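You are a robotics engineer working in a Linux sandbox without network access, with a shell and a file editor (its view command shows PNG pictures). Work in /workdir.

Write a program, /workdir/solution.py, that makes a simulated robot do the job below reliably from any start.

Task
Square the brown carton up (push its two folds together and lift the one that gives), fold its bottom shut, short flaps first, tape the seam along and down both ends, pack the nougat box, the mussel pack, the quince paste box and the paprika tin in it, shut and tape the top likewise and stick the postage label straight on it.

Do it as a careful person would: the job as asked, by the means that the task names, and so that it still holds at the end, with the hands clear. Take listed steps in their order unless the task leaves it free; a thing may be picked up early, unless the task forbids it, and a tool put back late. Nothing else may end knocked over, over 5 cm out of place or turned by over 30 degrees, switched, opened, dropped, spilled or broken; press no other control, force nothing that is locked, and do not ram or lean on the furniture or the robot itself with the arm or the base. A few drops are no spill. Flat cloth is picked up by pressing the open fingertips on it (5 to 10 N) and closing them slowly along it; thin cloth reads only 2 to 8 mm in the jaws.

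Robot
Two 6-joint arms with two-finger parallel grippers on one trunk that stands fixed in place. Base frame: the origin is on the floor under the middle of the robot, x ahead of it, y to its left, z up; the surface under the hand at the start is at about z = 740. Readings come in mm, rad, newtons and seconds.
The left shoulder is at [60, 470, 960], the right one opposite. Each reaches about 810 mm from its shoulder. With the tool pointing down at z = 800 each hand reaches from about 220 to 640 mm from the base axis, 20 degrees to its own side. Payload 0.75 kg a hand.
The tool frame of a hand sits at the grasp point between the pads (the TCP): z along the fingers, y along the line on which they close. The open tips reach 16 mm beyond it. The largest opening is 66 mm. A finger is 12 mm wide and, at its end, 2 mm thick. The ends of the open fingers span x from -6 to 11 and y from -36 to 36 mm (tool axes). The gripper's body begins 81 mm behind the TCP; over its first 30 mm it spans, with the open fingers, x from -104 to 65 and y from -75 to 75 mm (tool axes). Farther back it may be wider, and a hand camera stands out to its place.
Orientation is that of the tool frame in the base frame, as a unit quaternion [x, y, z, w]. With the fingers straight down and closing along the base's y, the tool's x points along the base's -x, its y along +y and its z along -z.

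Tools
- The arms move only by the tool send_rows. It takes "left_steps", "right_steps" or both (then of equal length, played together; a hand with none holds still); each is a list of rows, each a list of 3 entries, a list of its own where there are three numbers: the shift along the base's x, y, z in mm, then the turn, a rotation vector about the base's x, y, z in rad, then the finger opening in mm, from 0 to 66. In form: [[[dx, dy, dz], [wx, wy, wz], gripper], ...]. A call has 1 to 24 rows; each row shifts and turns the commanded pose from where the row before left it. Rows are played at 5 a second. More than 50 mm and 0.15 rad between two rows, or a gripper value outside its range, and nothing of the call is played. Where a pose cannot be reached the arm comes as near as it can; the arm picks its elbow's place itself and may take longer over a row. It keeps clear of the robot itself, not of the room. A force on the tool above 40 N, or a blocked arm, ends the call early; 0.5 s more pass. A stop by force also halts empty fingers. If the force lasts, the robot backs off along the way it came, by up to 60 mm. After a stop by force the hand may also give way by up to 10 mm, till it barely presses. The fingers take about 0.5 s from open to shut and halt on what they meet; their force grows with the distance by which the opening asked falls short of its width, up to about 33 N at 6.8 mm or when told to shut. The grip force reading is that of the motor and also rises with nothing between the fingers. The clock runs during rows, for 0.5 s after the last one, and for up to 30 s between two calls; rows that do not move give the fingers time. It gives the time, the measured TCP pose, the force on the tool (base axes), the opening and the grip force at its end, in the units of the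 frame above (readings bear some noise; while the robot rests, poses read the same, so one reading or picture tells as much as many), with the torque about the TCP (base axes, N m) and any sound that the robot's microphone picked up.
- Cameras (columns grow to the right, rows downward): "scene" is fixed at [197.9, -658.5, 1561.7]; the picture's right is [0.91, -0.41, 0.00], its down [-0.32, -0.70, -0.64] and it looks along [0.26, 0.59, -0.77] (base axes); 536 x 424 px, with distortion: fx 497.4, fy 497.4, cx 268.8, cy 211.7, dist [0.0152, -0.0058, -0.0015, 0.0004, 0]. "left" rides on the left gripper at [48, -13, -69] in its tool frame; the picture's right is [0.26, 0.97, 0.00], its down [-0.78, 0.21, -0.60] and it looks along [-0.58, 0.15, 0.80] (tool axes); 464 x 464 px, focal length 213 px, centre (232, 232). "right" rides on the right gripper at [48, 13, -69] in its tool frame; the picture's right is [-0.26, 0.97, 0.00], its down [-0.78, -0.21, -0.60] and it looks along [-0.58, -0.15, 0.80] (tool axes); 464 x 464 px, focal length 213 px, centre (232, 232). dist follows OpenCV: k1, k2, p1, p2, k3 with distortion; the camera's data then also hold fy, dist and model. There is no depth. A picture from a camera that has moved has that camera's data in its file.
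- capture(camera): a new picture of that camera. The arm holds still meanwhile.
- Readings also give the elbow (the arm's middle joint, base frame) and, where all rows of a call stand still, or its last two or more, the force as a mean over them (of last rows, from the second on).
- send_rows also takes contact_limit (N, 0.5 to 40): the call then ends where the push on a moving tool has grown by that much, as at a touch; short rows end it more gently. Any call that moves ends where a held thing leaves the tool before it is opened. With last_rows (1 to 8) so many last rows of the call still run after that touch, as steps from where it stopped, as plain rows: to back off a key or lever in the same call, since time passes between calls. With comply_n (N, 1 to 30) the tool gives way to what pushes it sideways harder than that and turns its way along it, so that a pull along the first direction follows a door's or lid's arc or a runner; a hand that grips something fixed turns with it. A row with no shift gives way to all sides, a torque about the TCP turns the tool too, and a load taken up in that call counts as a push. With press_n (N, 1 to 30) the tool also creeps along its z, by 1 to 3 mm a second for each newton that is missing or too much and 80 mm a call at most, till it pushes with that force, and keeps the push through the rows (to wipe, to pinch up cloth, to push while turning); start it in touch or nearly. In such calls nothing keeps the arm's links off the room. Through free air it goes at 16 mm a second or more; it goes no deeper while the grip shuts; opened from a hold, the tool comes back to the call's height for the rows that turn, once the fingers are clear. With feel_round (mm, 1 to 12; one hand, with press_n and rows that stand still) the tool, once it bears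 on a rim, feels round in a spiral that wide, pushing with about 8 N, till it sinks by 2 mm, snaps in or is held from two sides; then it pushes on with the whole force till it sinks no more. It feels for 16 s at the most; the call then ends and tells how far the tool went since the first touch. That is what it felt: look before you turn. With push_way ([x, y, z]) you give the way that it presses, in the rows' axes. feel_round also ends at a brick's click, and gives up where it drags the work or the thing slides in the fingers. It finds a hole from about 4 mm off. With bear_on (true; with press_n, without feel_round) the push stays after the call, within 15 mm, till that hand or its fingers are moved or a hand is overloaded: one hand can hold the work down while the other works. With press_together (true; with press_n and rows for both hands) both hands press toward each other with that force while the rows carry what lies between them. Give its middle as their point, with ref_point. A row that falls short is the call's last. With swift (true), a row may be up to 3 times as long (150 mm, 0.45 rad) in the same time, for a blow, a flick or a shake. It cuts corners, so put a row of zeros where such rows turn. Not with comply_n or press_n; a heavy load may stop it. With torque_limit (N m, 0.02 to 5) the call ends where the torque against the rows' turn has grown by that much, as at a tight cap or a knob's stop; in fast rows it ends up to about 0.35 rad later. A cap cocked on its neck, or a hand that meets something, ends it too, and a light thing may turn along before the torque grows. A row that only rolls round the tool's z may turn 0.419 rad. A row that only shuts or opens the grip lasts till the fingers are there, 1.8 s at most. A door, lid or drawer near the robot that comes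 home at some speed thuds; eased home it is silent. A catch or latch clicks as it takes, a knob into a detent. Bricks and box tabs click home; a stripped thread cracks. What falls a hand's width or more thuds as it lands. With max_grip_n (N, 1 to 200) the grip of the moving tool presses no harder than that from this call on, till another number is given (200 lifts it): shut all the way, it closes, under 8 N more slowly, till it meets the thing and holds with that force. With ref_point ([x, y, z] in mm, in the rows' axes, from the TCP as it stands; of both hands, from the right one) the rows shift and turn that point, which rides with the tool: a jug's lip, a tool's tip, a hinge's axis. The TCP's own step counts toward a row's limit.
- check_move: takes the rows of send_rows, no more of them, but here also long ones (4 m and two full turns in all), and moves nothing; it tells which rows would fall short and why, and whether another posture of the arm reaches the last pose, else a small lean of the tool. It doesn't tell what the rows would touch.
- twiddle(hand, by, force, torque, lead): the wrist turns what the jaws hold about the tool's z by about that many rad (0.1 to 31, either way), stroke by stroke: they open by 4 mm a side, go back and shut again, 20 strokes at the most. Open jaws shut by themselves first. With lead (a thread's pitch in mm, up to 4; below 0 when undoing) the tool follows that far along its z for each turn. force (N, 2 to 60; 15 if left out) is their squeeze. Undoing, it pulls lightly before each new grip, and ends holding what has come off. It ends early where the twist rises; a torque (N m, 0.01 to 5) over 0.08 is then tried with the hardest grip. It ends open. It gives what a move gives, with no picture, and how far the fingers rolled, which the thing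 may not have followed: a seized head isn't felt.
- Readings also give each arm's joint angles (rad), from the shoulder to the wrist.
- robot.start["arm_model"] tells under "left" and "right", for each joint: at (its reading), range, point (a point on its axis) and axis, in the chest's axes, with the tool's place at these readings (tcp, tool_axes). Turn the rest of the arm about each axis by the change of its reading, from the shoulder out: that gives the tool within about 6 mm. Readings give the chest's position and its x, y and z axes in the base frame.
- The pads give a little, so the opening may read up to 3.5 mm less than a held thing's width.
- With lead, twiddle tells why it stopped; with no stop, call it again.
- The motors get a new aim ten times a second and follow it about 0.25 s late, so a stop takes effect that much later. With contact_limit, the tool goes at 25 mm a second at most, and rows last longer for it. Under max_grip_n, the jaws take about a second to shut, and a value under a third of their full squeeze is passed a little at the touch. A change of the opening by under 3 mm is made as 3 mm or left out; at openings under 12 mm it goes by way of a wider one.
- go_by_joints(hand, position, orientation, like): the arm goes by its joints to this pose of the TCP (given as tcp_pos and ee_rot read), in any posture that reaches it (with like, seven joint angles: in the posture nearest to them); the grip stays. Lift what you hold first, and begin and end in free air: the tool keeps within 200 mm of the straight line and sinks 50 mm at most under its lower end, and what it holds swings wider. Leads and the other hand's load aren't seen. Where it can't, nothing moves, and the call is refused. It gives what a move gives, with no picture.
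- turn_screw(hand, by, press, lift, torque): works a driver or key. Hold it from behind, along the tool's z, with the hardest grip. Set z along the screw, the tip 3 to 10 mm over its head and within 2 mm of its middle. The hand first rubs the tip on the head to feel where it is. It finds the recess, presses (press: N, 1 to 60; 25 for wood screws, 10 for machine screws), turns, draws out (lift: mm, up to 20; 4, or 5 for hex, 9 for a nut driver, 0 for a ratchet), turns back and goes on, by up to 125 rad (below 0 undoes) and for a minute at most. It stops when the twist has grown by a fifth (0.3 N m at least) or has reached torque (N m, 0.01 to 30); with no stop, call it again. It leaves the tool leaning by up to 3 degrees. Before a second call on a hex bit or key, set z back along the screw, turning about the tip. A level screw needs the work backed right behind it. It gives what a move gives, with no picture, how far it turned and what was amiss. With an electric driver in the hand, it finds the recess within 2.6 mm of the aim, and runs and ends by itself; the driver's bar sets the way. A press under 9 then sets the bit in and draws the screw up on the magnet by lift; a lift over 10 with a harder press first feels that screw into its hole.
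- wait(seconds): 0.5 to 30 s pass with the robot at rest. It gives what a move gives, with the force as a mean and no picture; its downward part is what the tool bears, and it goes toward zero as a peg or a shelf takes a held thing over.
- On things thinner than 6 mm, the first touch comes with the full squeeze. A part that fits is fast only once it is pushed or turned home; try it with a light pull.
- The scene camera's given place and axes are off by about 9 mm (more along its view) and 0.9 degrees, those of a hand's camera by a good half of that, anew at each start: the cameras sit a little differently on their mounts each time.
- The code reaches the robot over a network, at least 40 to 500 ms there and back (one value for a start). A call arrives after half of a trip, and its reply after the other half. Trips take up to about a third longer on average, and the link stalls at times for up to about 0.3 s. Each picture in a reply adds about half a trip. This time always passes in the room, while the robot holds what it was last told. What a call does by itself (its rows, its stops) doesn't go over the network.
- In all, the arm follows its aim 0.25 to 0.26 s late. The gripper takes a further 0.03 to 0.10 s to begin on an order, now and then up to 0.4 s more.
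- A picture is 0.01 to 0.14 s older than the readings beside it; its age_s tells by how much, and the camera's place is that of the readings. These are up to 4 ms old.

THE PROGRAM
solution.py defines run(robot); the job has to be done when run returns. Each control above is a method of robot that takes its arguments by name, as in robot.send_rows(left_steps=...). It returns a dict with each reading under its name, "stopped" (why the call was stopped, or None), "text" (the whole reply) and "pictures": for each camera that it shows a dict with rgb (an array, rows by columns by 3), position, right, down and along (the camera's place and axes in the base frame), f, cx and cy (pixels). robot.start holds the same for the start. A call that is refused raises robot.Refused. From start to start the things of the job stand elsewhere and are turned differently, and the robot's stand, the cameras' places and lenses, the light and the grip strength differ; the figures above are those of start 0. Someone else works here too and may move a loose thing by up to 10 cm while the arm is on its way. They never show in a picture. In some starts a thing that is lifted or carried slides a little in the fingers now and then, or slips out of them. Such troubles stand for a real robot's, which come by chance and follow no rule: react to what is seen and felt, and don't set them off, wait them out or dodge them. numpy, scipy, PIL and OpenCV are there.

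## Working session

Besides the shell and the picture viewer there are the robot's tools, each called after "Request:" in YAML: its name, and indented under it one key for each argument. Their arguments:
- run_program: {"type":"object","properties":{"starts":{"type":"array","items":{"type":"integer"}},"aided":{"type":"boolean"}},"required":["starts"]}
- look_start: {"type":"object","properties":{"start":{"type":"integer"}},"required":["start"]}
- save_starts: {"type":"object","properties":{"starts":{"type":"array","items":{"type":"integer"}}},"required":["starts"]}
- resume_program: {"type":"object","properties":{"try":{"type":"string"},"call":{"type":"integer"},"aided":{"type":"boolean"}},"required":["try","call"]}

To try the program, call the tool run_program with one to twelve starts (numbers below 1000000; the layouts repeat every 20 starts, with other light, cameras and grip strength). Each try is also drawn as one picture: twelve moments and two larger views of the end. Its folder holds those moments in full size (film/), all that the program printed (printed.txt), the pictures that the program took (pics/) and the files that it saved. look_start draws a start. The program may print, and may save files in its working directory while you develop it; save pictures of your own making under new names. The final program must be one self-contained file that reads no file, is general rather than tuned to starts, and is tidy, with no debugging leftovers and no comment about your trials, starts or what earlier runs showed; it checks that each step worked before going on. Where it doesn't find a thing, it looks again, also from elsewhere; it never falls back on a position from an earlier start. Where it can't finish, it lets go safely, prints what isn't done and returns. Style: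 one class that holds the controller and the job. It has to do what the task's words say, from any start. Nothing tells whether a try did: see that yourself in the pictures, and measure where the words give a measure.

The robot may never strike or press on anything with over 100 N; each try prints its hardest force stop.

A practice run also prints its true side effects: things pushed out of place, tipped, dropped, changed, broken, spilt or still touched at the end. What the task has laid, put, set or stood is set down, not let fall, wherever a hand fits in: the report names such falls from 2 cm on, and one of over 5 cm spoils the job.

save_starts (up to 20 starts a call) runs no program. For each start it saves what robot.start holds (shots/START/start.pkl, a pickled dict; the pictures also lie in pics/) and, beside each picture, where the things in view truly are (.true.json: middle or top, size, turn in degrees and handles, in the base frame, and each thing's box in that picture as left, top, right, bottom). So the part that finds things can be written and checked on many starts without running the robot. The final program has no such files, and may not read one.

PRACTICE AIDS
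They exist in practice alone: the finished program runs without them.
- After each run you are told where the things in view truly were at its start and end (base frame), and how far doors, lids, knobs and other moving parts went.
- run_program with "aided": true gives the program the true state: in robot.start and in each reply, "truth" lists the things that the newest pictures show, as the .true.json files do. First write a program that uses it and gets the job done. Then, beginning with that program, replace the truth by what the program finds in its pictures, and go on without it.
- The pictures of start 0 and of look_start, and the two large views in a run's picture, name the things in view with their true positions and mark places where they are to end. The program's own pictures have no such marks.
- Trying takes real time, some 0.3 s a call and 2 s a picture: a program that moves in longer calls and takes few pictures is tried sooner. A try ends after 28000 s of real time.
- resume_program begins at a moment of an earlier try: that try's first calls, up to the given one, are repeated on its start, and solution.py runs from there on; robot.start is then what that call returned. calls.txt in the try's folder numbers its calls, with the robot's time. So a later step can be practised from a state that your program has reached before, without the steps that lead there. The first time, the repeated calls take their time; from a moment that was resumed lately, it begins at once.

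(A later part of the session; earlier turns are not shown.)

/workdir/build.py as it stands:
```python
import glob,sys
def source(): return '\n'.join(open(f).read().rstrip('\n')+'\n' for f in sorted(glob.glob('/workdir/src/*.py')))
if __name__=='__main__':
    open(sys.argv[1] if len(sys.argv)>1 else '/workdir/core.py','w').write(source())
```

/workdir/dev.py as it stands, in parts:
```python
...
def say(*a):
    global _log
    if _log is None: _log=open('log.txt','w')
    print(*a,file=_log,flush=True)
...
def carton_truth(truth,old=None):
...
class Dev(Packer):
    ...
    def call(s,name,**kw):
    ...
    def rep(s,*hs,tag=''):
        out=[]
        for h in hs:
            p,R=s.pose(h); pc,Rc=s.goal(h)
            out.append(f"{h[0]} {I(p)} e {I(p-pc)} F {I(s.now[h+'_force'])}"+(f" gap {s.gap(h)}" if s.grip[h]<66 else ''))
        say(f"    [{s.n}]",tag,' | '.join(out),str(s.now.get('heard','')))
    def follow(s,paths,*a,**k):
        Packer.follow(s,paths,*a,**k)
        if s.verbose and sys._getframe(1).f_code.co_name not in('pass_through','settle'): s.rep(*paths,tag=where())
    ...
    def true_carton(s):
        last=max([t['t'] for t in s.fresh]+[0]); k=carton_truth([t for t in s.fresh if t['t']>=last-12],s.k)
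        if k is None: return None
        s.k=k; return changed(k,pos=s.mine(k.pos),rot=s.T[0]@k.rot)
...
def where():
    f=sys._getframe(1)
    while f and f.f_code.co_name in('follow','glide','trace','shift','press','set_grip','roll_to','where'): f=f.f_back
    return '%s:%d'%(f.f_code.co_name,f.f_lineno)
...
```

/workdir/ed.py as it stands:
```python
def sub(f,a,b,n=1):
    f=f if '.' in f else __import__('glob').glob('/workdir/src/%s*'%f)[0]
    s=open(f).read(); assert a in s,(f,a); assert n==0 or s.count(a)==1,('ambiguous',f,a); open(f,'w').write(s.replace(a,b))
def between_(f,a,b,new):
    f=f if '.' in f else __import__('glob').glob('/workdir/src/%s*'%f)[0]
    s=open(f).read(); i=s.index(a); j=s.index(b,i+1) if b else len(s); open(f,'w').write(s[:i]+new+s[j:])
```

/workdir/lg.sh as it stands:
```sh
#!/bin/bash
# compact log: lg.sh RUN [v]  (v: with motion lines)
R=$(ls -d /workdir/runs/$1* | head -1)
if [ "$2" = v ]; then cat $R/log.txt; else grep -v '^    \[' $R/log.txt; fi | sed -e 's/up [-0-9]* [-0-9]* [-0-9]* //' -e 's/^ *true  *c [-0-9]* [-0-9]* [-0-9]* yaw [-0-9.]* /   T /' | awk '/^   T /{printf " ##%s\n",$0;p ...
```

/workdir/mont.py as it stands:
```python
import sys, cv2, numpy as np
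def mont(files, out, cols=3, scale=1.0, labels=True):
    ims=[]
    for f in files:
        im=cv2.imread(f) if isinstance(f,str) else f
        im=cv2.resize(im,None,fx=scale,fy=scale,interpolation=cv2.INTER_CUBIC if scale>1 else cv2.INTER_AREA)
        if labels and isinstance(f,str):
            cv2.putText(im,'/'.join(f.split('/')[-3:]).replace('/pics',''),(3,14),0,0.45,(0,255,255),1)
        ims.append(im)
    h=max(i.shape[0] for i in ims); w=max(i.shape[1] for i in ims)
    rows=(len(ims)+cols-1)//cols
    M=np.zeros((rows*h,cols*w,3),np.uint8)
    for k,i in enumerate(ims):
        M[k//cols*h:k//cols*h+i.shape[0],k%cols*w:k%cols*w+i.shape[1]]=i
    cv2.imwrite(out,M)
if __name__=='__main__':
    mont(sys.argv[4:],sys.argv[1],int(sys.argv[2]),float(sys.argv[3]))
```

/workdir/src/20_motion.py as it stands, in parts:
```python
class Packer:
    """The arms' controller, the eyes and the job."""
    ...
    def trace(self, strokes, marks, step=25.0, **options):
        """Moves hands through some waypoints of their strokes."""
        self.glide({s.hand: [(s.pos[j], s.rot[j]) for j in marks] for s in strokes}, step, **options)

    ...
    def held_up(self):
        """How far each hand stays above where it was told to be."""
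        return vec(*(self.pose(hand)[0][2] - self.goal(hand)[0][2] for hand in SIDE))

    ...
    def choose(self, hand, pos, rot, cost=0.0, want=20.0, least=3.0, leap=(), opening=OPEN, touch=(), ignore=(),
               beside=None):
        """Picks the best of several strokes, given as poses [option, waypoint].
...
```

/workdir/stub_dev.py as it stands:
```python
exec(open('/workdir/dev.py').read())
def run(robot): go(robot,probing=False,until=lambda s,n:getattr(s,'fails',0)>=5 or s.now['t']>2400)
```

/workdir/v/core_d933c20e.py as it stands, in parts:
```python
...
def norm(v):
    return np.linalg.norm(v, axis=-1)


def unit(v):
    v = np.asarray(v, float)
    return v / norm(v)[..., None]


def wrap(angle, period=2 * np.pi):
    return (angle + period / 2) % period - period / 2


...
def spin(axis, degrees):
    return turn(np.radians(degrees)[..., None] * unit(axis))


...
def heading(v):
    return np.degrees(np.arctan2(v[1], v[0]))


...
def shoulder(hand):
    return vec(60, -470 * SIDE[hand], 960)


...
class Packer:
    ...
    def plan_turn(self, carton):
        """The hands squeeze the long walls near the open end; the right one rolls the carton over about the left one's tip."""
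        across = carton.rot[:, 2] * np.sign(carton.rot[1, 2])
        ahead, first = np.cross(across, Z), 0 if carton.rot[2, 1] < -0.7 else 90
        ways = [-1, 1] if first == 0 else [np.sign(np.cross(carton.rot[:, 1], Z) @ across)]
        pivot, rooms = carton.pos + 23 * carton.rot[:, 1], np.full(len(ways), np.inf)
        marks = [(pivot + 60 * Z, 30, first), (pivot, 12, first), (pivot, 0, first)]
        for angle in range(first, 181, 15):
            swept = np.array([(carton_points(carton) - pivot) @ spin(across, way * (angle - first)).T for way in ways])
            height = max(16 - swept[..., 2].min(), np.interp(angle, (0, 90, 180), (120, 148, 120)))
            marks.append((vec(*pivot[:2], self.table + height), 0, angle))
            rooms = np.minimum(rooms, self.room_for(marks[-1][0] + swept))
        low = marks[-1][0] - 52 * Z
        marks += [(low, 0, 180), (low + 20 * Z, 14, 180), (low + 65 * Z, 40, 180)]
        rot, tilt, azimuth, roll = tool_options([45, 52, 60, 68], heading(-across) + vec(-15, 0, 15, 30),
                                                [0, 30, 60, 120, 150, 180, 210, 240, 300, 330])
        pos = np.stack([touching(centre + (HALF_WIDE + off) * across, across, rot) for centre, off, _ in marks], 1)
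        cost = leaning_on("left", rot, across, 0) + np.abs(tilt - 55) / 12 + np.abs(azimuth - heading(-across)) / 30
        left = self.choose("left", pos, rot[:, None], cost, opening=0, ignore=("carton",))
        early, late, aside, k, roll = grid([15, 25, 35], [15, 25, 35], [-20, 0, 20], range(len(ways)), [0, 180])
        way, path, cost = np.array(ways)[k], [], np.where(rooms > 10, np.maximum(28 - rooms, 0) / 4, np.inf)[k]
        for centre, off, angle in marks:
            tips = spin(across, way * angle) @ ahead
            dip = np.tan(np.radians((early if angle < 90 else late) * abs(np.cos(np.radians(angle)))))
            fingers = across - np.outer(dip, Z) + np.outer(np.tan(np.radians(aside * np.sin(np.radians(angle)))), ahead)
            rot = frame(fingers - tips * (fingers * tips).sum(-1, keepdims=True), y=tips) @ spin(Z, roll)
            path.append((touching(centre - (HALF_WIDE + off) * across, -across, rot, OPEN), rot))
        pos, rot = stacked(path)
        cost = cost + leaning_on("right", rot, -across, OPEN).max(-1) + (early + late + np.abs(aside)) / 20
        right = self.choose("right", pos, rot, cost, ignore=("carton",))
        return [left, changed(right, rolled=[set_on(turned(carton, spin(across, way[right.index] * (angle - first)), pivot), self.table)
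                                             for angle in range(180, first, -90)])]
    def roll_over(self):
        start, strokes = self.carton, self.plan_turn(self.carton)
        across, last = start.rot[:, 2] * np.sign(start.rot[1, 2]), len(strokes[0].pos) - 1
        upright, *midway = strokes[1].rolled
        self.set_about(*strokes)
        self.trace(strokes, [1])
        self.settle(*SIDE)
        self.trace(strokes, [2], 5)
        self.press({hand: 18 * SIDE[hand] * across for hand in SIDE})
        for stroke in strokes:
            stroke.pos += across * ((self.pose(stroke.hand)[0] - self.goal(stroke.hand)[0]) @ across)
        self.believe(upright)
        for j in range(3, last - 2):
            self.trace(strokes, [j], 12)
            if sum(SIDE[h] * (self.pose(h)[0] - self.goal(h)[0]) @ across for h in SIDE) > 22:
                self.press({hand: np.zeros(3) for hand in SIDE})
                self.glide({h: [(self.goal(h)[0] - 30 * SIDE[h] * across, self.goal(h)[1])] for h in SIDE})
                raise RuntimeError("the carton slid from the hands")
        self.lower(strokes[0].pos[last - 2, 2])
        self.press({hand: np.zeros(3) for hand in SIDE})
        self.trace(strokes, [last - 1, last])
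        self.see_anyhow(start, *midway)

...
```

```bash
cd /workdir; W=200 ./lg.sh 115_start167 v | cut -c1-190; ls runs/115_start167/pics/*.png | wc -l; python3 mont.py v/m.png 4 0.75 $(ls runs/115_start167/pics/*scene.png | tail -12)
```

```text
loaded /workdir/runs/114_start167/ck_602.80.pkl
   [287] fit 0.27 c 363 -156 860 yaw -18.9 th 90 fl 90 90 90 90 | 0 0 0 0 (lrs, 0 s) ##   T th 87 fl 90 90 90 90 | 1 1 0 -1  err -1 2 0 1.3
    [288] follow2:5 l 395 -57 845 e -0 1 -2 F -9 11 3 gap 0.0 | r 324 -256 848 e -2 -0 1 F -7 -3 5 
         left q [ 0.78  0.78  1.35  1.25  0.69 -1.68] err -1 3 0 -4 2 -2 M [0.02, 0.15, -0.32]
         right q [ 0.31  0.17  2.61  1.93  0.75 -2.74] err 7 -13 7 6 -12 -2 M [-0.36, 0.05, -0.06] ##   T th 87 fl 90 90 90 90 | 1 1 0 -1
    [290] follow2:5 l 396 -58 845 e 1 1 -2 F 7 -7 -6 gap 0.0 | r 325 -255 845 e -0 0 -1 F -7 -0 5 
         left q [ 0.78  0.78  1.35  1.25  0.69 -1.67] err -1 4 -4 -8 1 1 M [0.08, -0.04, -0.03]
         right q [ 0.3   0.19  2.61  1.92  0.77 -2.75] err -2 7 -1 -2 7 -10 M [-0.27, 0.04, -0.18] ##   T th 87 fl 90 90 90 90 | 1 1 0 -1
    [294] follow2:5 l 392 -68 845 e 1 1 -2 F -9 11 3 gap 0.0 | r 329 -244 845 e -0 0 -1 F -7 -4 5 
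         left q [ 0.8   0.8   1.32  1.24  0.68 -1.64] err -1 3 2 3 -3 1 M [-0.11, 0.25, -0.25]
         right q [ 0.34  0.21  2.58  1.95  0.75 -2.73] err -4 9 -2 -4 10 -3 M [0.25, -0.07, 0.22] ##   T th 87 fl 90 90 90 90 | 1 1 0 -1
    [296] follow2:5 l 388 -71 845 e -3 -1 -2 F -6 24 4 gap 0.0 | r 332 -242 846 e 2 2 -0 F -11 -16 5 
         left q [ 0.81  0.8   1.32  1.23  0.68 -1.63] err 5 3 -1 -7 1 10 M [0.21, -0.23, 0.21]
         right q [ 0.35  0.21  2.57  1.95  0.75 -2.72] err 2 9 -10 -3 5 3 M [-0.42, 0.07, 0.02] ##   T th 87 fl 90 90 90 90 | 1 1 0 -1
    [298] follow2:5 l 390 -71 863 e 0 0 -5 F 4 18 -7 gap 0.0 | r 332 -241 865 e 1 0 -3 F -7 -21 -9 
         left q [ 0.8   0.77  1.3   1.18  0.7  -1.56] err -1 12 -7 -7 6 10 M [0.07, -0.13, 0.26]
         right q [ 0.35  0.13  2.56  1.86  0.71 -2.59] err -6 18 -8 -5 10 -2 M [0.18, 0.08, 0.17] ##   T th 87 fl 90 90 90 90 | 1 1 0 -1
    [300] follow2:5 l 391 -71 883 e 1 1 -4 F 4 15 -8 gap 0.0 | r 334 -242 882 e 1 0 -3 F -15 -14 3 
         left q [ 0.8   0.74  1.29  1.14  0.72 -1.51] err -3 9 -6 -4 4 11 M [0.08, -0.13, 0.27]
         right q [ 0.26  0.14  2.49  1.6   0.86 -2.21] err -1 14 -5 2 4 -10 M [-0.29, -0.05, -0.27] ##   T th 87 fl 90 90 90 90 | 1 1 0 -1
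    [302] follow2:5 l 391 -70 901 e 1 1 -1 F 7 12 -6 gap 0.0 | r 335 -243 895 e 1 0 -3 F -14 -15 3 
         left q [ 0.8   0.7   1.29  1.12  0.73 -1.47] err -2 -2 6 4 -1 1 M [0.01, -0.13, 0.26]
         right q [ 0.19  0.21  2.45  1.57  1.06 -2.03] err 1 10 -11 -13 -5 -1 M [-0.35, -0.05, -0.06] ##   T th 87 fl 90 90 90 90 | 1 1 0 -1
    [304] follow2:5 l 382 -75 909 e -8 -4 2 F 1 14 -5 gap 0.0 | r 340 -246 898 e 6 -3 -3 F 3 -9 3 
         left q [ 0.82  0.69  1.28  1.11  0.75 -1.46] err 11 -2 0 6 10 -2 M [0.08, -0.15, 0.22]
         right q [ 0.14  0.31  2.47  1.71  1.23 -1.96] err -9 5 -13 -3 -16 10 M [-0.66, 0.04, -0.37] ##   T th 87 fl 90 90 90 90 | 1 1 0 -1
    [306] follow2:5 l 382 -75 906 e -8 -4 2 F 6 11 6 gap 0.0 | r 344 -248 899 e 12 -6 3 F 3 -18 10 
         left q [ 0.82  0.69  1.29  1.11  0.74 -1.47] err 12 -4 2 1 6 -1 M [0.21, 0.05, -0.3]
         right q [ 0.14  0.42  2.52  1.89  1.41 -1.93] err -21 -3 -17 10 -1 -19 M [-0.76, -0.1, -0.29] ##   T th 87 fl 90 90 90 90 | -0 1 0 -1
    [308] follow2:5 l 385 -75 898 e -5 -3 6 F 4 14 8 gap 0.0 | r 342 -247 885 e 10 -6 2 F 3 -21 9 
         left q [ 0.81  0.71  1.29  1.13  0.73 -1.5 ] err 8 -6 -6 -2 12 5 M [0.25, 0.08, -0.43]
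         right q [ 0.18  0.54  2.57  2.04  1.52 -1.82] err -20 -5 -12 9 -4 -15 M [-0.82, 0.02, -0.11] ##   T th 87 fl 90 90 90 90 | 2 1 0 -1
    [310] follow2:5 l 387 -75 909 e -4 -3 12 F 4 14 -2 gap 0.0 | r 333 -241 885 e 3 0 -2 F 2 -13 -8 
         left q [ 0.81  0.69  1.29  1.13  0.73 -1.48] err 7 -19 -1 1 5 8 M [-0.02, 0.07, -0.09]
         right q [ 0.22  0.54  2.59  2.09  1.53 -1.57] err -3 4 -12 -6 -11 -11 M [-0.87, 0.15, 0.06] ##   T th 87 fl 90 90 90 90 | 2 1 0 -1
    [312] follow2:5 l 389 -75 901 e -1 -3 9 F 6 13 8 gap 0.0 | r 332 -240 879 e 1 1 -4 F 0 -15 3 
         left q [ 0.81  0.71  1.29  1.14  0.72 -1.5 ] err 5 -11 -6 -0 1 2 M [0.13, 0.11, -0.33]
         right q [ 0.24  0.56  2.61  2.13  1.54 -1.33] err 1 9 -11 -5 -10 -9 M [-0.76, 0.12, 0.24] ##   T th 87 fl 90 90 90 90 | 3 1 0 -1
    [314] follow2:5 l 391 -74 899 e 1 -2 8 F 9 12 8 gap 0.0 | r 330 -240 882 e 1 1 -0 F -1 -13 -11 
         left q [ 0.81  0.71  1.29  1.14  0.72 -1.5 ] err 2 -8 -7 -2 0 3 M [0.22, 0.07, -0.33]
         right q [ 0.28  0.51  2.66  2.24  1.52 -1.13] err -3 9 -10 -12 7 -68 M [-0.31, -0.83, 0.32] ##   T th 87 fl 90 90 90 90 | 7 1 0 -1
    [316] follow2:5 l 396 -71 898 e 6 1 8 F 8 15 8 gap 0.0 | r 333 -239 892 e 5 2 10 F -0 -15 -1 
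         left q [ 0.8   0.71  1.29  1.14  0.71 -1.51] err -8 -10 -5 1 -4 4 M [0.19, 0.06, -0.36]
         right q [ 0.33  0.38  2.7   2.35  1.39 -0.89] err -5 -10 -16 -13 22 -123 M [-0.77, -1.56, 0.65] ##   T th 87 fl 90 90 90 90 | 5 1 0 -1
    [318] follow2:5 l 404 -67 892 e 14 4 13 F 9 19 11 gap 0.0 | r 335 -233 899 e 7 8 26 F -12 -16 14 
         left q [ 0.78  0.72  1.29  1.17  0.7  -1.54] err -21 -15 -8 2 -3 4 M [0.18, 0.0, -0.32]
         right q [ 0.37  0.26  2.7   2.36  1.22 -0.59] err 0 -38 -25 -25 46 -138 M [-0.39, -2.0, 0.67] ##   T th 87 fl 90 90 90 90 | 5 1 0 -1
    [320] follow2:5 l 408 -65 891 e 17 6 18 F 0 2 3 gap 0.0 | r 339 -234 906 e 11 8 37 F -6 -2 7 
         left q [ 0.78  0.73  1.29  1.16  0.71 -1.54] err -27 -22 -15 -15 5 19 M [0.1, -0.02, -0.15]
         right q [ 0.35  0.16  2.66  2.26  1.05 -0.27] err 6 -66 -16 18 58 -185 M [0.32, -0.74, 0.04] ##   T th 87 fl 90 90 90 90 | 10 1 0 -1
    [322] follow2:5 l 412 -63 890 e 22 8 22 F 3 4 4 gap 0.0 | r 349 -234 912 e 19 9 47 F -6 -4 28 
         left q [ 0.77  0.73  1.3   1.18  0.69 -1.56] err -33 -30 -11 -10 -4 9 M [0.1, 0.05, -0.27]
         right q [0.3  0.15 2.59 2.08 1.03 0.05] err 6 -78 -21 62 75 -247 M [0.4, -1.49, 0.04] ##   T th 87 fl 90 90 90 90 | 10 1 0 -1
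  [324] STOPPED stopped in row 2 (right hand): the force on the tool passed its limit at 40 N (the readings are from after the stop); the commanded pose is 
rkdir/v/core_d933c20e.py", line 970, in follow
    raise RuntimeError(reply["stopped"] or f"the {short[0]} hand fell short")
RuntimeError: stopped in row 2 (right hand): the force on the tool passed its limit at 40 N (the readings are from after the stop); the commanded pose is now the measured one

20
```

View /workdir/v/m.png

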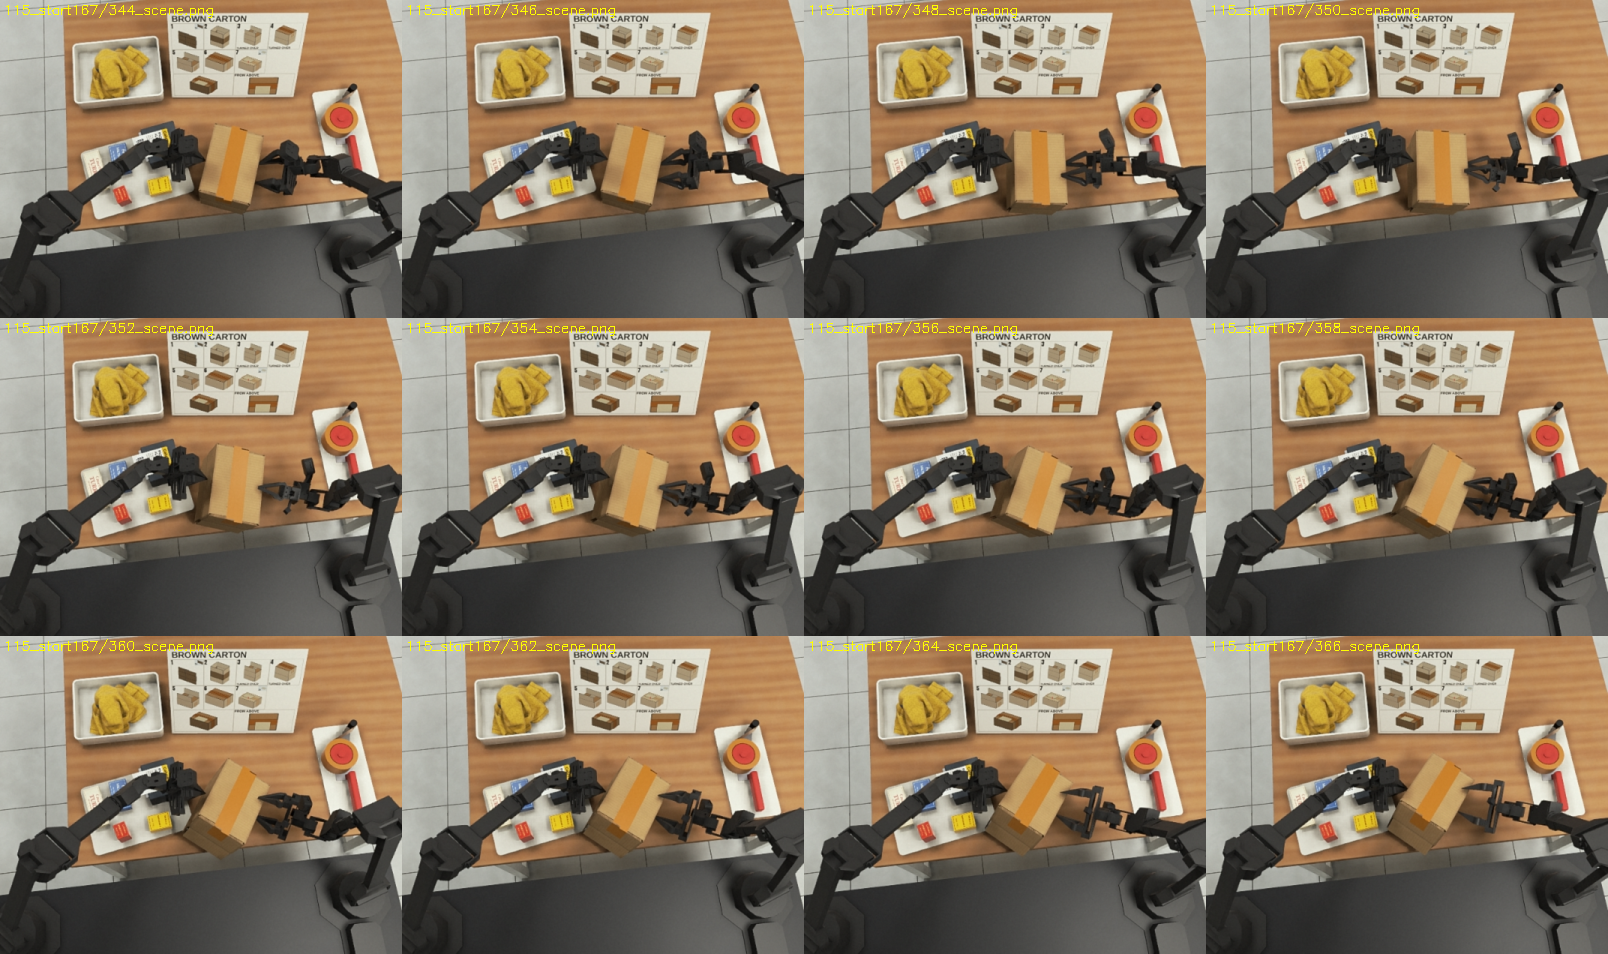

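Request:
resume_program:
  try: "114_start165"
  call: 302
  aided: true

```text
start 165: the program ran to its end; ended at 612 s after 28 calls; force stops 1, the hardest at 40 N; side effects: none; picture: runs/116_start165/film.png
truly, at the start (base frame, mm): brown carton middle [358.0, -229.0, 742.0], turned -94.0 degrees; nougat box middle [448.0, 209.0, 759.0], turned 174.0 degrees; brown carton inside top [316.0, -226.0, 816.0], turned -94.0 degrees; mussel pack middle [452.0, 122.0, 762.0], turned 169.0 degrees; quince paste box middle [315.0, 40.0, 766.0], turned 168.0 degrees; paprika tin middle [331.0, 159.0, 781.0], turned 178.0 degrees; postage label middle [437.0, 8.0, 823.0], turned 172.0 degrees; label feeder middle [433.0, -17.0, 785.0], turned 172.0 degrees; parcel board middle [397.0, 89.0, 744.0], turned 172.0 degrees; brown carton back top flap middle [433.0, -379.0, 751.0], turned to 0.0 degrees (shut 90.0, open 0.0); brown carton back wall middle [348.0, -374.0, 751.0], turned to 178.0 degrees (shut 90.0, open 0.0); brown carton front top flap middle [443.0, -235.0, 742.0], turned to 0.0 degrees (shut 90.0, open 0.0); brown carton left top flap middle [441.0, -202.0, 748.0], turned to 0.0 degrees (shut 90.0, open 0.0); brown carton left wall middle [360.0, -196.0, 748.0], turned to 2.0 degrees (shut 90.0, open 0.0); brown carton back bottom flap middle [263.0, -368.0, 751.0], turned to 0.0 degrees (shut 90.0, open 0.0); brown carton left bottom flap middle [279.0, -191.0, 748.0], turned to 0.0 degrees (shut 90.0, open 0.0)
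truly, at the end (base frame, mm): brown carton middle [355.0, -302.0, 861.0], turned -17.0 degrees; nougat box middle [448.0, 209.0, 759.0], turned 174.0 degrees; brown carton inside top [377.0, -231.0, 904.0], turned -17.0 degrees; mussel pack middle [452.0, 122.0, 762.0], turned 169.0 degrees; quince paste box middle [315.0, 40.0, 766.0], turned 168.0 degrees; paprika tin middle [331.0, 159.0, 781.0], turned 178.0 degrees; postage label middle [437.0, 8.0, 823.0], turned 172.0 degrees; brown carton back wall middle [405.0, -162.0, 861.0], turned to 92.6 degrees (shut 90.0, open 0.0); brown carton front bottom flap middle [366.0, -267.0, 909.0], turned to 90.3 degrees (shut 90.0, open 0.0); brown carton back bottom flap middle [394.0, -198.0, 910.0], turned to 90.1 degrees (shut 90.0, open 0.0); brown carton back top flap middle [405.0, -163.0, 776.0], turned to 1.2 degrees (shut 90.0, open 0.0); brown carton left bottom flap middle [313.0, -213.0, 906.0], turned to 90.0 degrees (shut 90.0, open 0.0); brown carton right bottom flap middle [447.0, -252.0, 906.0], turned to 90.0 degrees (shut 90.0, open 0.0); brown carton front top flap middle [355.0, -302.0, 776.0], turned to 1.0 degrees (shut 90.0, open 0.0); brown carton left wall middle [278.0, -200.0, 861.0], turned to 87.4 degrees (shut 90.0, open 0.0); brown carton right wall middle [482.0, -264.0, 861.0], turned to 87.4 degrees (shut 90.0, open 0.0)
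truly, parts that move: brown carton back top flap turns from 90 (shut) to 0 (open) degrees: 0 at the start, 0 to 1.4 on the way, 1.2 at the end; brown carton back wall turns from 90 (shut) to 0 (open) degrees: 178 at the start, 45 to 178 on the way, 92.6 at the end; brown carton front top flap turns from 90 (shut) to 0 (open) degrees: 0 at the start, 0 to 1.5 on the way, 1 at the end; brown carton left top flap turns from 90 (shut) to 0 (open) degrees: 0 at the start, -0.8 to 1.5 on the way, -0.8 at the end; brown carton left wall turns from 90 (shut) to 0 (open) degrees: 2 at the start, 2 to 135 on the way, 87.4 at the end; brown carton back bottom flap turns from 90 (shut) to 0 (open) degrees: 0 at the start, -6.1 to 90.1 on the way, 90.1 at the end; brown carton left bottom flap turns from 90 (shut) to 0 (open) degrees: 0 at the start, 0 to 152.7 on the way, 90 at the end; brown carton front bottom flap turns from 90 (shut) to 0 (open) degrees: 0 at the start, -0.4 to 90.4 on the way, 90.3 at the end
```

```bash
cd /workdir; W=200 ./lg.sh 116_start165 v | cut -c1-150 | tail -42; python3 mont.py v/m.png 3 1 $(ls runs/116_start165/pics/*scene.png | tail -6)
```

```text
loaded /workdir/runs/114_start165/ck_584.60.pkl
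   [311] fit 0.32 c 370 -230 860 yaw -13.0 th 90 fl 90 90 90 90 | 0 0 0 0 (lrs, 0 s) ##   T th 87 fl 90 90 90 91 | 1 -0 0 -1  err -2 2 0 -0.8
    [312] follow2:5 l 388 -129 848 e -1 0 -0 F -11 15 3 gap 0.0 | r 349 -336 843 e 2 -2 2 F -6 0 6 
         left q [ 0.95  0.94  0.96  0.7   0.66 -0.48] err -1 2 -4 2 11 -7 M [0.22, 0.17, -0.24]
         right q [-0.2   0.51  2.45  1.51  1.28  0.15] err -7 -8 -4 -6 -1 2 M [0.22, 0.03, 0.15] ##   T th 87 fl 90 90 90 91 | 1 -0 0 -1
    [317] follow2:5 l 386 -140 848 e -1 1 -0 F -14 18 2 gap 0.0 | r 348 -322 840 e -2 0 -1 F -4 -1 -5 
         left q [ 0.96  0.97  0.9   0.67  0.67 -0.42] err -0 -3 7 5 0 -8 M [-0.19, -0.2, 0.22]
         right q [-0.15  0.53  2.46  1.56  1.28  0.14] err -0 5 1 -4 1 -2 M [0.23, -0.07, 0.18] ##   T th 87 fl 90 90 90 91 | 1 -0 0 -1
    [319] follow2:5 l 387 -141 848 e 0 -0 -0 F -10 32 1 gap 0.0 | r 349 -321 841 e -0 1 0 F -4 -12 -5 
         left q [ 0.96  0.98  0.88  0.65  0.68 -0.4 ] err 1 3 -7 -11 6 10 M [-0.09, -0.09, 0.21]
         right q [-0.15  0.52  2.46  1.57  1.28  0.14] err 3 3 1 6 4 -3 M [-0.15, 0.06, 0.03] ##   T th 87 fl 90 90 90 91 | 1 -0 0 -1
    [321] follow2:5 l 382 -141 853 e -5 0 -17 F 15 -4 -12 gap 0.0 | r 347 -319 861 e -3 1 -2 F 3 -11 -9 
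         left q [ 0.97  0.97  0.88  0.63  0.7  -0.37] err 7 22 7 -0 -9 0 M [-0.13, -0.12, 0.22]
         right q [-0.14  0.44  2.47  1.54  1.28  0.21] err 2 13 -1 -7 9 -11 M [-0.14, 0.02, -0.06] ##   T th 87 fl 90 90 90 91 | 1 -0 0 -1
    [323] follow2:5 l 382 -141 859 e -5 0 -29 F 17 -8 -15 gap 0.0 | r 343 -316 880 e -6 5 -1 F 2 -13 -9 
         left q [ 0.97  0.97  0.86  0.6   0.73 -0.33] err 8 42 -0 -5 -8 3 M [-0.09, -0.09, 0.21]
         right q [-0.13  0.38  2.53  1.6   1.3  -0.05] err 11 14 2 -10 18 -14 M [-0.28, 0.2, 0.45] ##   T th 87 fl 90 90 90 91 | 1 -0 0 -1
    [325] follow2:5 l 381 -140 864 e -6 1 -39 F 17 -8 -17 gap 0.0 | r 342 -315 893 e -6 5 -2 F 2 -9 -9 
         left q [ 0.97  0.97  0.84  0.58  0.76 -0.3 ] err 8 56 4 -5 -11 5 M [-0.18, -0.15, 0.27]
         right q [-0.14  0.36  2.56  1.65  1.35 -0.33] err 13 12 3 -10 11 -6 M [-0.33, 0.18, 0.41] ##   T th 87 fl 90 90 90 91 | 1 -0 0 -1
    [327] follow2:5 l 382 -140 866 e -5 1 -43 F 24 -16 -17 gap 0.0 | r 345 -317 899 e -4 3 -0 F -10 -10 8 
         left q [ 0.97  0.96  0.83  0.57  0.77 -0.29] err 8 60 5 -9 -13 3 M [-0.1, -0.18, 0.25]
         right q [-0.15  0.4   2.54  1.66  1.43 -0.61] err 9 3 -1 -12 6 6 M [-0.41, 0.29, 0.47] ##   T th 87 fl 90 90 90 91 | 1 -0 0 -1
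  [329] STOPPED stopped in row 3 (left hand): the force on the tool passed its limit at 40 N (the readings are from after the stop); the commanded pos
    [329] follow2:5 l 383 -139 868 e 0 0 0 F 2 -2 0 gap 0.0 | r 346 -318 895 e 0 0 0 F 6 -1 -11 
         left q [ 0.97  0.96  0.83  0.57  0.78 -0.3 ] err 0 0 0 0 0 0 M [0.11, 0.13, -0.09]
         right q [-0.15  0.43  2.53  1.64  1.44 -0.66] err 0 0 0 0 0 0 M [0.22, -0.04, 0.09] ##   T th 87 fl 90 90 90 90 | 1 -0 1 -1
orkdir/v/core_d933c20e.py", line 970, in follow
    raise RuntimeError(reply["stopped"] or f"the {short[0]} hand fell short")
RuntimeError: stopped in row 3 (left hand): the force on the tool passed its limit at 40 N (the readings are from after the stop); the commanded pose 
```

View /workdir/v/m.png

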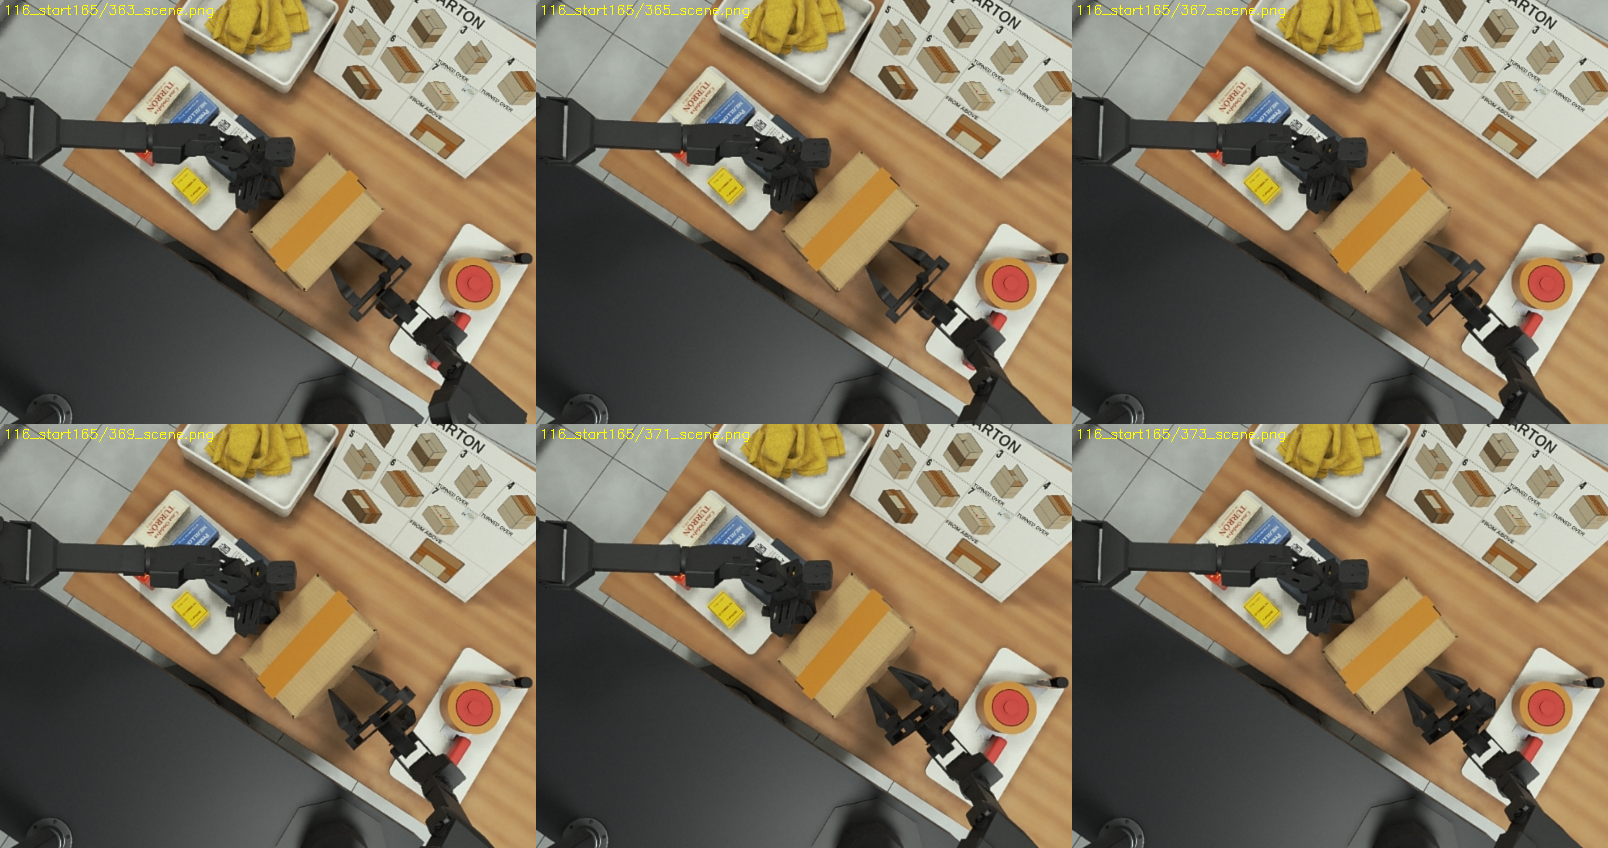

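```bash
cd /workdir; W=170 ./lg.sh 114_start165 v | awk '/^CK drag 356/{p=1} /^== packing/{p=0} p' | grep -v "sink\|fit" | head -70
```

```text
CK drag 356 -248 call 376 t 708
    [385] drag:1709 l 328 -144 937 e 1 -0 3 F 1 -3 4 gap 0.0 | r 453 -323 938 e -1 -0 3 F 0 -1 5 gap 0.0 
    [387] drag:1711 l 327 -142 921 e -0 1 -5 F 3 -4 8 gap 0.0 | r 453 -323 925 e -1 -0 -2 F 2 1 16 gap 0.0 
    [388] drag:1712 l 266 -173 912 e -3 3 -14 F -7 16 2 gap 0.0 | r 443 -310 926 e 1 -3 -1 F 13 3 3 gap 0.0 
    [389] drag:1714 l 267 -177 917 e -2 0 -10 F -6 14 0 gap 0.0 | r 442 -308 926 e 0 -1 -1 F 10 4 -1 gap 0.0 
    [390] drag:1715 l 266 -177 981 e -3 -0 -5 F 0 0 -8 gap 0.0 | r 441 -307 986 e -1 1 -1 F 2 1 -6 gap 0.0 
CK drag 356 -248 call 396 t 732
    [404] drag:1709 l 318 -131 935 e -1 -1 1 F 2 -2 4 gap 0.0 | r 443 -312 937 e -1 -0 2 F 0 1 4 gap 0.0 
    [406] drag:1711 l 316 -130 921 e -3 -1 -5 F 2 -4 8 gap 0.0 | r 444 -312 925 e -0 -0 -2 F 5 3 15 gap 0.0 
    [407] drag:1712 l 266 -174 911 e -3 3 -15 F -8 19 -1 gap 0.0 | r 444 -311 926 e 2 -3 -1 F 13 3 2 gap 0.0 
    [408] drag:1714 l 267 -177 917 e -2 0 -10 F -1 2 1 gap 0.0 | r 442 -307 926 e 0 1 -1 F 12 4 -1 gap 0.0 
    [409] drag:1715 l 266 -177 983 e -3 -1 -3 F 0 -1 -7 gap 0.0 | r 441 -307 986 e -1 1 -1 F 2 1 -6 gap 0.0 
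CK drag 356 -248 call 415 t 754
    [424] drag:1709 l 321 -127 934 e 1 1 -0 F 1 -2 4 gap 0.0 | r 443 -308 937 e -1 2 2 F 1 -0 4 gap 0.0 
    [428] drag:1711 l 322 -126 921 e 2 2 -5 F 2 -4 8 gap 0.0 | r 443 -312 926 e -1 -2 -2 F 1 1 12 gap 0.0 
    [429] drag:1712 l 267 -173 910 e -2 4 -16 F -7 18 -0 gap 0.0 | r 442 -311 926 e 0 -3 -1 F 13 2 2 gap 0.0 
    [430] drag:1714 l 267 -176 916 e -1 1 -10 F -6 14 -1 gap 0.0 | r 440 -310 926 e -2 -1 -1 F 3 0 -4 gap 0.0 
    [431] drag:1715 l 268 -175 981 e -1 1 -5 F -0 -2 -7 gap 0.0 | r 441 -309 986 e -1 -0 -1 F 2 1 -6 gap 0.0 
CK drag 356 -248 call 437 t 779
    [445] drag:1709 l 318 -128 932 e 2 0 -2 F 2 -3 5 gap 0.0 | r 443 -310 938 e 1 -1 3 F 1 -0 4 gap 0.0 
    [449] drag:1711 l 317 -126 921 e 0 2 -5 F 0 -0 7 gap 0.0 | r 440 -308 926 e -2 1 -2 F -0 0 13 gap 0.0 
    [450] drag:1712 l 266 -173 911 e -3 4 -15 F -8 18 -0 gap 0.0 | r 442 -310 926 e 0 -1 -1 F 12 4 5 gap 0.0 
    [451] drag:1714 l 266 -174 913 e -3 2 -13 F -1 2 1 gap 0.0 | r 442 -310 926 e 0 -1 -1 F 12 4 2 gap 0.0 
    [452] drag:1715 l 266 -175 982 e -3 1 -4 F 0 -0 -7 gap 0.0 | r 442 -308 985 e 0 -0 -2 F 3 1 -6 gap 0.0 
CK drag 356 -248 call 458 t 802
    [467] drag:1709 l 309 -134 936 e -1 0 2 F 2 -3 4 gap 0.0 | r 441 -306 937 e -3 3 1 F 0 -0 4 gap 0.0 
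    [471] drag:1711 l 311 -134 921 e -0 1 -5 F -2 5 10 gap 0.0 | r 443 -311 926 e -1 -2 -2 F -1 1 12 gap 0.0 
    [472] drag:1712 l 270 -173 915 e 1 4 -11 F -6 18 3 gap 0.0 | r 442 -311 926 e 0 -3 -1 F 12 3 2 gap 0.0 
    [473] drag:1714 l 266 -176 915 e -3 1 -11 F -6 16 -0 gap 0.0 | r 441 -308 926 e -1 0 -1 F 12 4 -0 gap 0.0 
    [474] drag:1715 l 266 -178 976 e -2 -1 -10 F 0 0 -7 gap 0.0 | r 441 -308 986 e -1 1 -1 F 2 -0 -6 gap 0.0 
CK roll_over  call 480 t 827
    [490] roll_over:2243 l 375 -131 850 e -3 0 1 F -8 13 4 gap 0.0 | r 349 -338 844 e 2 -0 2 F -6 0 6 
    [492] roll_over:2245 l 378 -141 845 e 3 2 -3 F -10 20 2 gap 0.0 | r 349 -326 841 e 0 -0 -1 F 3 -6 2 
    [493] roll_over:2246 l 379 -142 846 e 4 1 -3 F -5 29 3 gap 0.0 | r 349 -326 841 e -0 -0 -1 F -1 -17 0 
    [494] roll_over:2251 l 377 -141 852 e 1 1 -18 F 7 4 -12 gap 0.0 | r 349 -324 866 e 0 2 3 F 5 -13 -9 
    [495] roll_over:2251 l 374 -141 854 e -2 0 -34 F 13 -8 -18 gap 0.0 | r 344 -321 883 e -4 4 2 F 3 -9 -10 
    [496] roll_over:2251 l 371 -141 855 e -4 0 -48 F 18 -17 -20 gap 0.0 | r 343 -320 897 e -4 5 3 F 3 -8 -8 
  [497] STOPPED stopped in row 3 (left hand): the arm was blocked (hand on something outside); the commanded pose is now the measured one
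  FAILED roll_over  : stopped in row 3 (left hand): the arm was blocked (hand on something outside); the commanded pose is now the measured one @ follow:970 < glide:989 <
    [498] withdraw:1588 r 328 -381 930 e -2 2 0 F -1 1 -10 
    [499] withdraw:1588 l 352 -86 890 e -1 1 -7 F 8 -15 -3 gap 0.0 
    [501] travel:1215 l 289 -89 1061 e -4 0 -4 F -8 14 -7 
  place 354 -289 -3 strain 5.0 now 360 -232 -12 strain 8.9 (12 s)
CK roll_over  call 506 t 876
    [514] roll_over:2243 l 374 -129 845 e -1 0 -2 F -6 10 6 gap 0.0 | r 337 -335 844 e -1 1 3 F -5 -0 7 
    [516] roll_over:2245 l 373 -140 845 e 0 1 -2 F -10 14 5 gap 0.0 | r 341 -326 839 e 1 -2 -3 F -2 -5 5 
    [517] roll_over:2246 l 374 -141 846 e 2 -0 -1 F -7 30 6 gap 0.0 | r 342 -325 839 e 2 -2 -3 F -8 -17 5 
    [518] roll_over:2251 l 371 -143 862 e -2 -2 -6 F 4 12 -6 gap 0.0 | r 339 -326 862 e -1 -1 -1 F 3 -17 -10 
    [519] roll_over:2251 l 371 -143 877 e -2 -2 -9 F 4 15 -9 gap 0.0 | r 337 -326 880 e -2 -1 -0 F 2 -18 -10 
    [520] roll_over:2251 l 373 -142 891 e -0 -1 -10 F 2 15 -9 gap 0.0 | r 337 -324 894 e -1 0 -1 F 2 -17 -8 
    [521] roll_over:2251 l 373 -143 899 e 1 -1 -9 F 4 15 -8 gap 0.0 | r 339 -324 901 e 0 0 2 F -9 -12 7 
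    [522] roll_over:2251 l 373 -142 896 e 0 -1 -8 F 8 6 3 gap 0.0 | r 340 -324 896 e 0 -0 1 F -8 -12 6 
    [523] roll_over:2251 l 371 -142 887 e -1 -1 -5 F 5 10 3 gap 0.0 | r 342 -325 885 e 2 -1 2 F -7 -14 8 
    [524] roll_over:2251 l 371 -142 888 e -2 -1 -8 F 5 11 -8 gap 0.0 | r 342 -325 888 e 2 -1 1 F -5 -15 -9 
    [525] roll_over:2251 l 372 -142 886 e -1 -1 -6 F 6 10 4 gap 0.0 | r 341 -325 885 e 0 -1 3 F -9 -15 9 
    [526] roll_over:2251 l 372 -142 885 e -1 -1 -6 F 7 10 4 gap 0.0 | r 342 -325 883 e -0 -0 -0 F -7 -16 -7 
    [527] roll_over:2251 l 372 -143 885 e -1 -1 -4 F 6 11 4 gap 0.0 | r 341 -325 883 e -2 0 -0 F -5 -15 -7 
    [528] roll_over:2251 l 373 -144 880 e -0 -3 1 F 6 12 6 gap 0.0 | r 341 -325 875 e -3 0 -0 F 5 -17 -10 
    [529] roll_over:2251 l 373 -144 875 e -0 -3 2 F 4 11 6 gap 0.0 | r 338 -324 871 e -4 0 -1 F 7 -17 -10 
    [530] roll_over:2251 l 373 -144 871 e -0 -3 3 F 6 11 4 gap 0.0 | r 337 -324 867 e -3 0 -1 F 6 -18 -9 
    [543] roll_over:2257 l 374 -143 814 e 1 -2 -2 F -5 10 6 gap 0.0 | r 340 -325 816 e -0 -0 0 F -4 -2 2 
    [544] roll_over:2258 l 381 -104 876 e -0 -2 -6 F 8 -11 -7 gap 0.0 | r 330 -362 881 e -1 1 -0 F 0 1 -8 
    [546] travel:1215 l 286 -87 1063 e -1 0 -3 F -5 9 -2 
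```

```bash
cd /workdir; cat > e1.py <<'E'
exec(open('/workdir/ed.py').read())
sub('60','''        """The hands squeeze the long walls near the open end; the right one rolls the carton over about the left one's tip."""
''','''        """The hands squeeze the long walls near the open end; the right one rolls the carton over about the left one's tip.

        The right hand's tip that turns toward the open end leads a little, as it would find no wall if it touched late.
        """
''')
sub('60','''        left = self.choose("left", pos, rot[:, None], cost, opening=0, ignore=("carton",))
''','''        cost += np.maximum(norm((pos[:, 2] - shoulder("left"))[:, :2]) - 655, 0) / 8
        left = self.choose("left", pos, rot[:, None], cost, opening=0, ignore=("carton",))
''')
sub('60','''            tips = spin(across, way * angle) @ ahead
''','''            tips = unit(spin(across, way * angle) @ ahead + 0.022 * np.outer(way, across))
''')
sub('60','''            self.trace(strokes, [j], 12)
            if sum(''','''            force = 18 if self.held_up()[0] > -12 else 10  # an arm that is stretched out cannot lift while it pushes hard
            self.trace(strokes, [j], 12, pushes={hand: force * SIDE[hand] * across for hand in SIDE})
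            if sum(''')
E
python3 e1.py; cat > solution.py <<'E'
exec(open('/workdir/dev.py').read())
def follow2(s,paths,*a,**k):
    try: Packer.follow(s,paths,*a,**k)
    finally:
        w=where()
        if sys._getframe(2).f_code.co_name in('trace','roll_over') and len(paths)==2:
            s.rep(*paths,tag=w)
            s.call('capture',camera='scene'); k=s.true_carton()
            if k: say('          roll %.0f yaw %.0f side %.0f'%(np.degrees(np.arctan2(k.rot[2,0],-k.rot[2,1])),wrap(heading(k.rot[:,2])-90,180),np.degrees(k.rot[2,2])))
Dev.follow=follow2
def true_now(s):
    k=carton_truth([t for t in s.fresh if t['t']>=s.now['t']-.01],s.k); return k
Dev.true_carton=true_now
def run(robot):
    d=Dev(robot); d.verbose=True
    try: d.roll_over()
    except Exception as e: say(traceback.format_exc()[-300:])
E
```

```text
(no output)
```

Request:
resume_program:
  try: "114_start165"
  call: 302
  aided: true

```text
start 165: the program ran to its end; ended at 610 s after 25 calls; force stops 1, the hardest at 40 N; side effects: carton is still touched; carton back is still touched; picture: runs/117_start165/film.png
truly, at the start (base frame, mm): brown carton middle [358.0, -229.0, 742.0], turned -94.0 degrees; nougat box middle [448.0, 209.0, 759.0], turned 174.0 degrees; brown carton inside top [316.0, -226.0, 816.0], turned -94.0 degrees; mussel pack middle [452.0, 122.0, 762.0], turned 169.0 degrees; quince paste box middle [315.0, 40.0, 766.0], turned 168.0 degrees; paprika tin middle [331.0, 159.0, 781.0], turned 178.0 degrees; postage label middle [437.0, 8.0, 823.0], turned 172.0 degrees; label feeder middle [433.0, -17.0, 785.0], turned 172.0 degrees; parcel board middle [397.0, 89.0, 744.0], turned 172.0 degrees; brown carton back top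 flap middle [433.0, -379.0, 751.0], turned to 0.0 degrees (shut 90.0, open 0.0); brown carton back wall middle [348.0, -374.0, 751.0], turned to 178.0 degrees (shut 90.0, open 0.0); brown carton front top flap middle [443.0, -235.0, 742.0], turned to 0.0 degrees (shut 90.0, open 0.0); brown carton left top flap middle [441.0, -202.0, 748.0], turned to 0.0 degrees (shut 90.0, open 0.0); brown carton left wall middle [360.0, -196.0, 748.0], turned to 2.0 degrees (shut 90.0, open 0.0); brown carton back bottom flap middle [263.0, -368.0, 751.0], turned to 0.0 degrees (shut 90.0, open 0.0); brown carton left bottom flap middle [279.0, -191.0, 748.0], turned to 0.0 degrees (shut 90.0, open 0.0)
truly, at the end (base frame, mm): brown carton middle [355.0, -301.0, 865.0], turned -13.0 degrees; nougat box middle [448.0, 209.0, 759.0], turned 174.0 degrees; brown carton inside top [372.0, -228.0, 906.0], turned -13.0 degrees; mussel pack middle [452.0, 122.0, 762.0], turned 169.0 degrees; quince paste box middle [315.0, 40.0, 766.0], turned 168.0 degrees; paprika tin middle [331.0, 159.0, 781.0], turned 178.0 degrees; postage label middle [437.0, 8.0, 823.0], turned 172.0 degrees; brown carton back wall middle [395.0, -158.0, 861.0], turned to 92.6 degrees (shut 90.0, open 0.0); brown carton front bottom flap middle [364.0, -264.0, 912.0], turned to 90.3 degrees (shut 90.0, open 0.0); brown carton back bottom flap middle [387.0, -193.0, 911.0], turned to 90.1 degrees (shut 90.0, open 0.0); brown carton back top flap middle [395.0, -161.0, 776.0], turned to 0.7 degrees (shut 90.0, open 0.0); brown carton left bottom flap middle [307.0, -214.0, 908.0], turned to 90.2 degrees (shut 90.0, open 0.0); brown carton front top flap middle [354.0, -303.0, 780.0], turned to 0.4 degrees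 (shut 90.0, open 0.0); brown carton right bottom flap middle [444.0, -243.0, 908.0], turned to 90.0 degrees (shut 90.0, open 0.0); brown carton left wall middle [271.0, -205.0, 863.0], turned to 87.4 degrees (shut 90.0, open 0.0); brown carton right wall middle [479.0, -254.0, 863.0], turned to 87.4 degrees (shut 90.0, open 0.0)
truly, parts that move: brown carton back top flap turns from 90 (shut) to 0 (open) degrees: 0 at the start, -0.4 to 0.7 on the way, 0.7 at the end; brown carton back wall turns from 90 (shut) to 0 (open) degrees: 178 at the start, 92.6 to 178 on the way, 92.6 at the end; brown carton front top flap turns from 90 (shut) to 0 (open) degrees: 0 at the start, 0 to 1.1 on the way, 0.4 at the end; brown carton left top flap turns from 90 (shut) to 0 (open) degrees: 0 at the start, -0.8 to 0 on the way, -0.8 at the end; brown carton left wall turns from 90 (shut) to 0 (open) degrees: 2 at the start, 2 to 87.4 on the way, 87.4 at the end; brown carton back bottom flap turns from 90 (shut) to 0 (open) degrees: 0 at the start, 0 to 90.1 on the way, 90.1 at the end; brown carton left bottom flap turns from 90 (shut) to 0 (open) degrees: 0 at the start, 0 to 90.6 on the way, 90.2 at the end; brown carton front bottom flap turns from 90 (shut) to 0 (open) degrees: 90.3 at the start, 90.3 to 90.3 on the way, 90.3 at the end
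```

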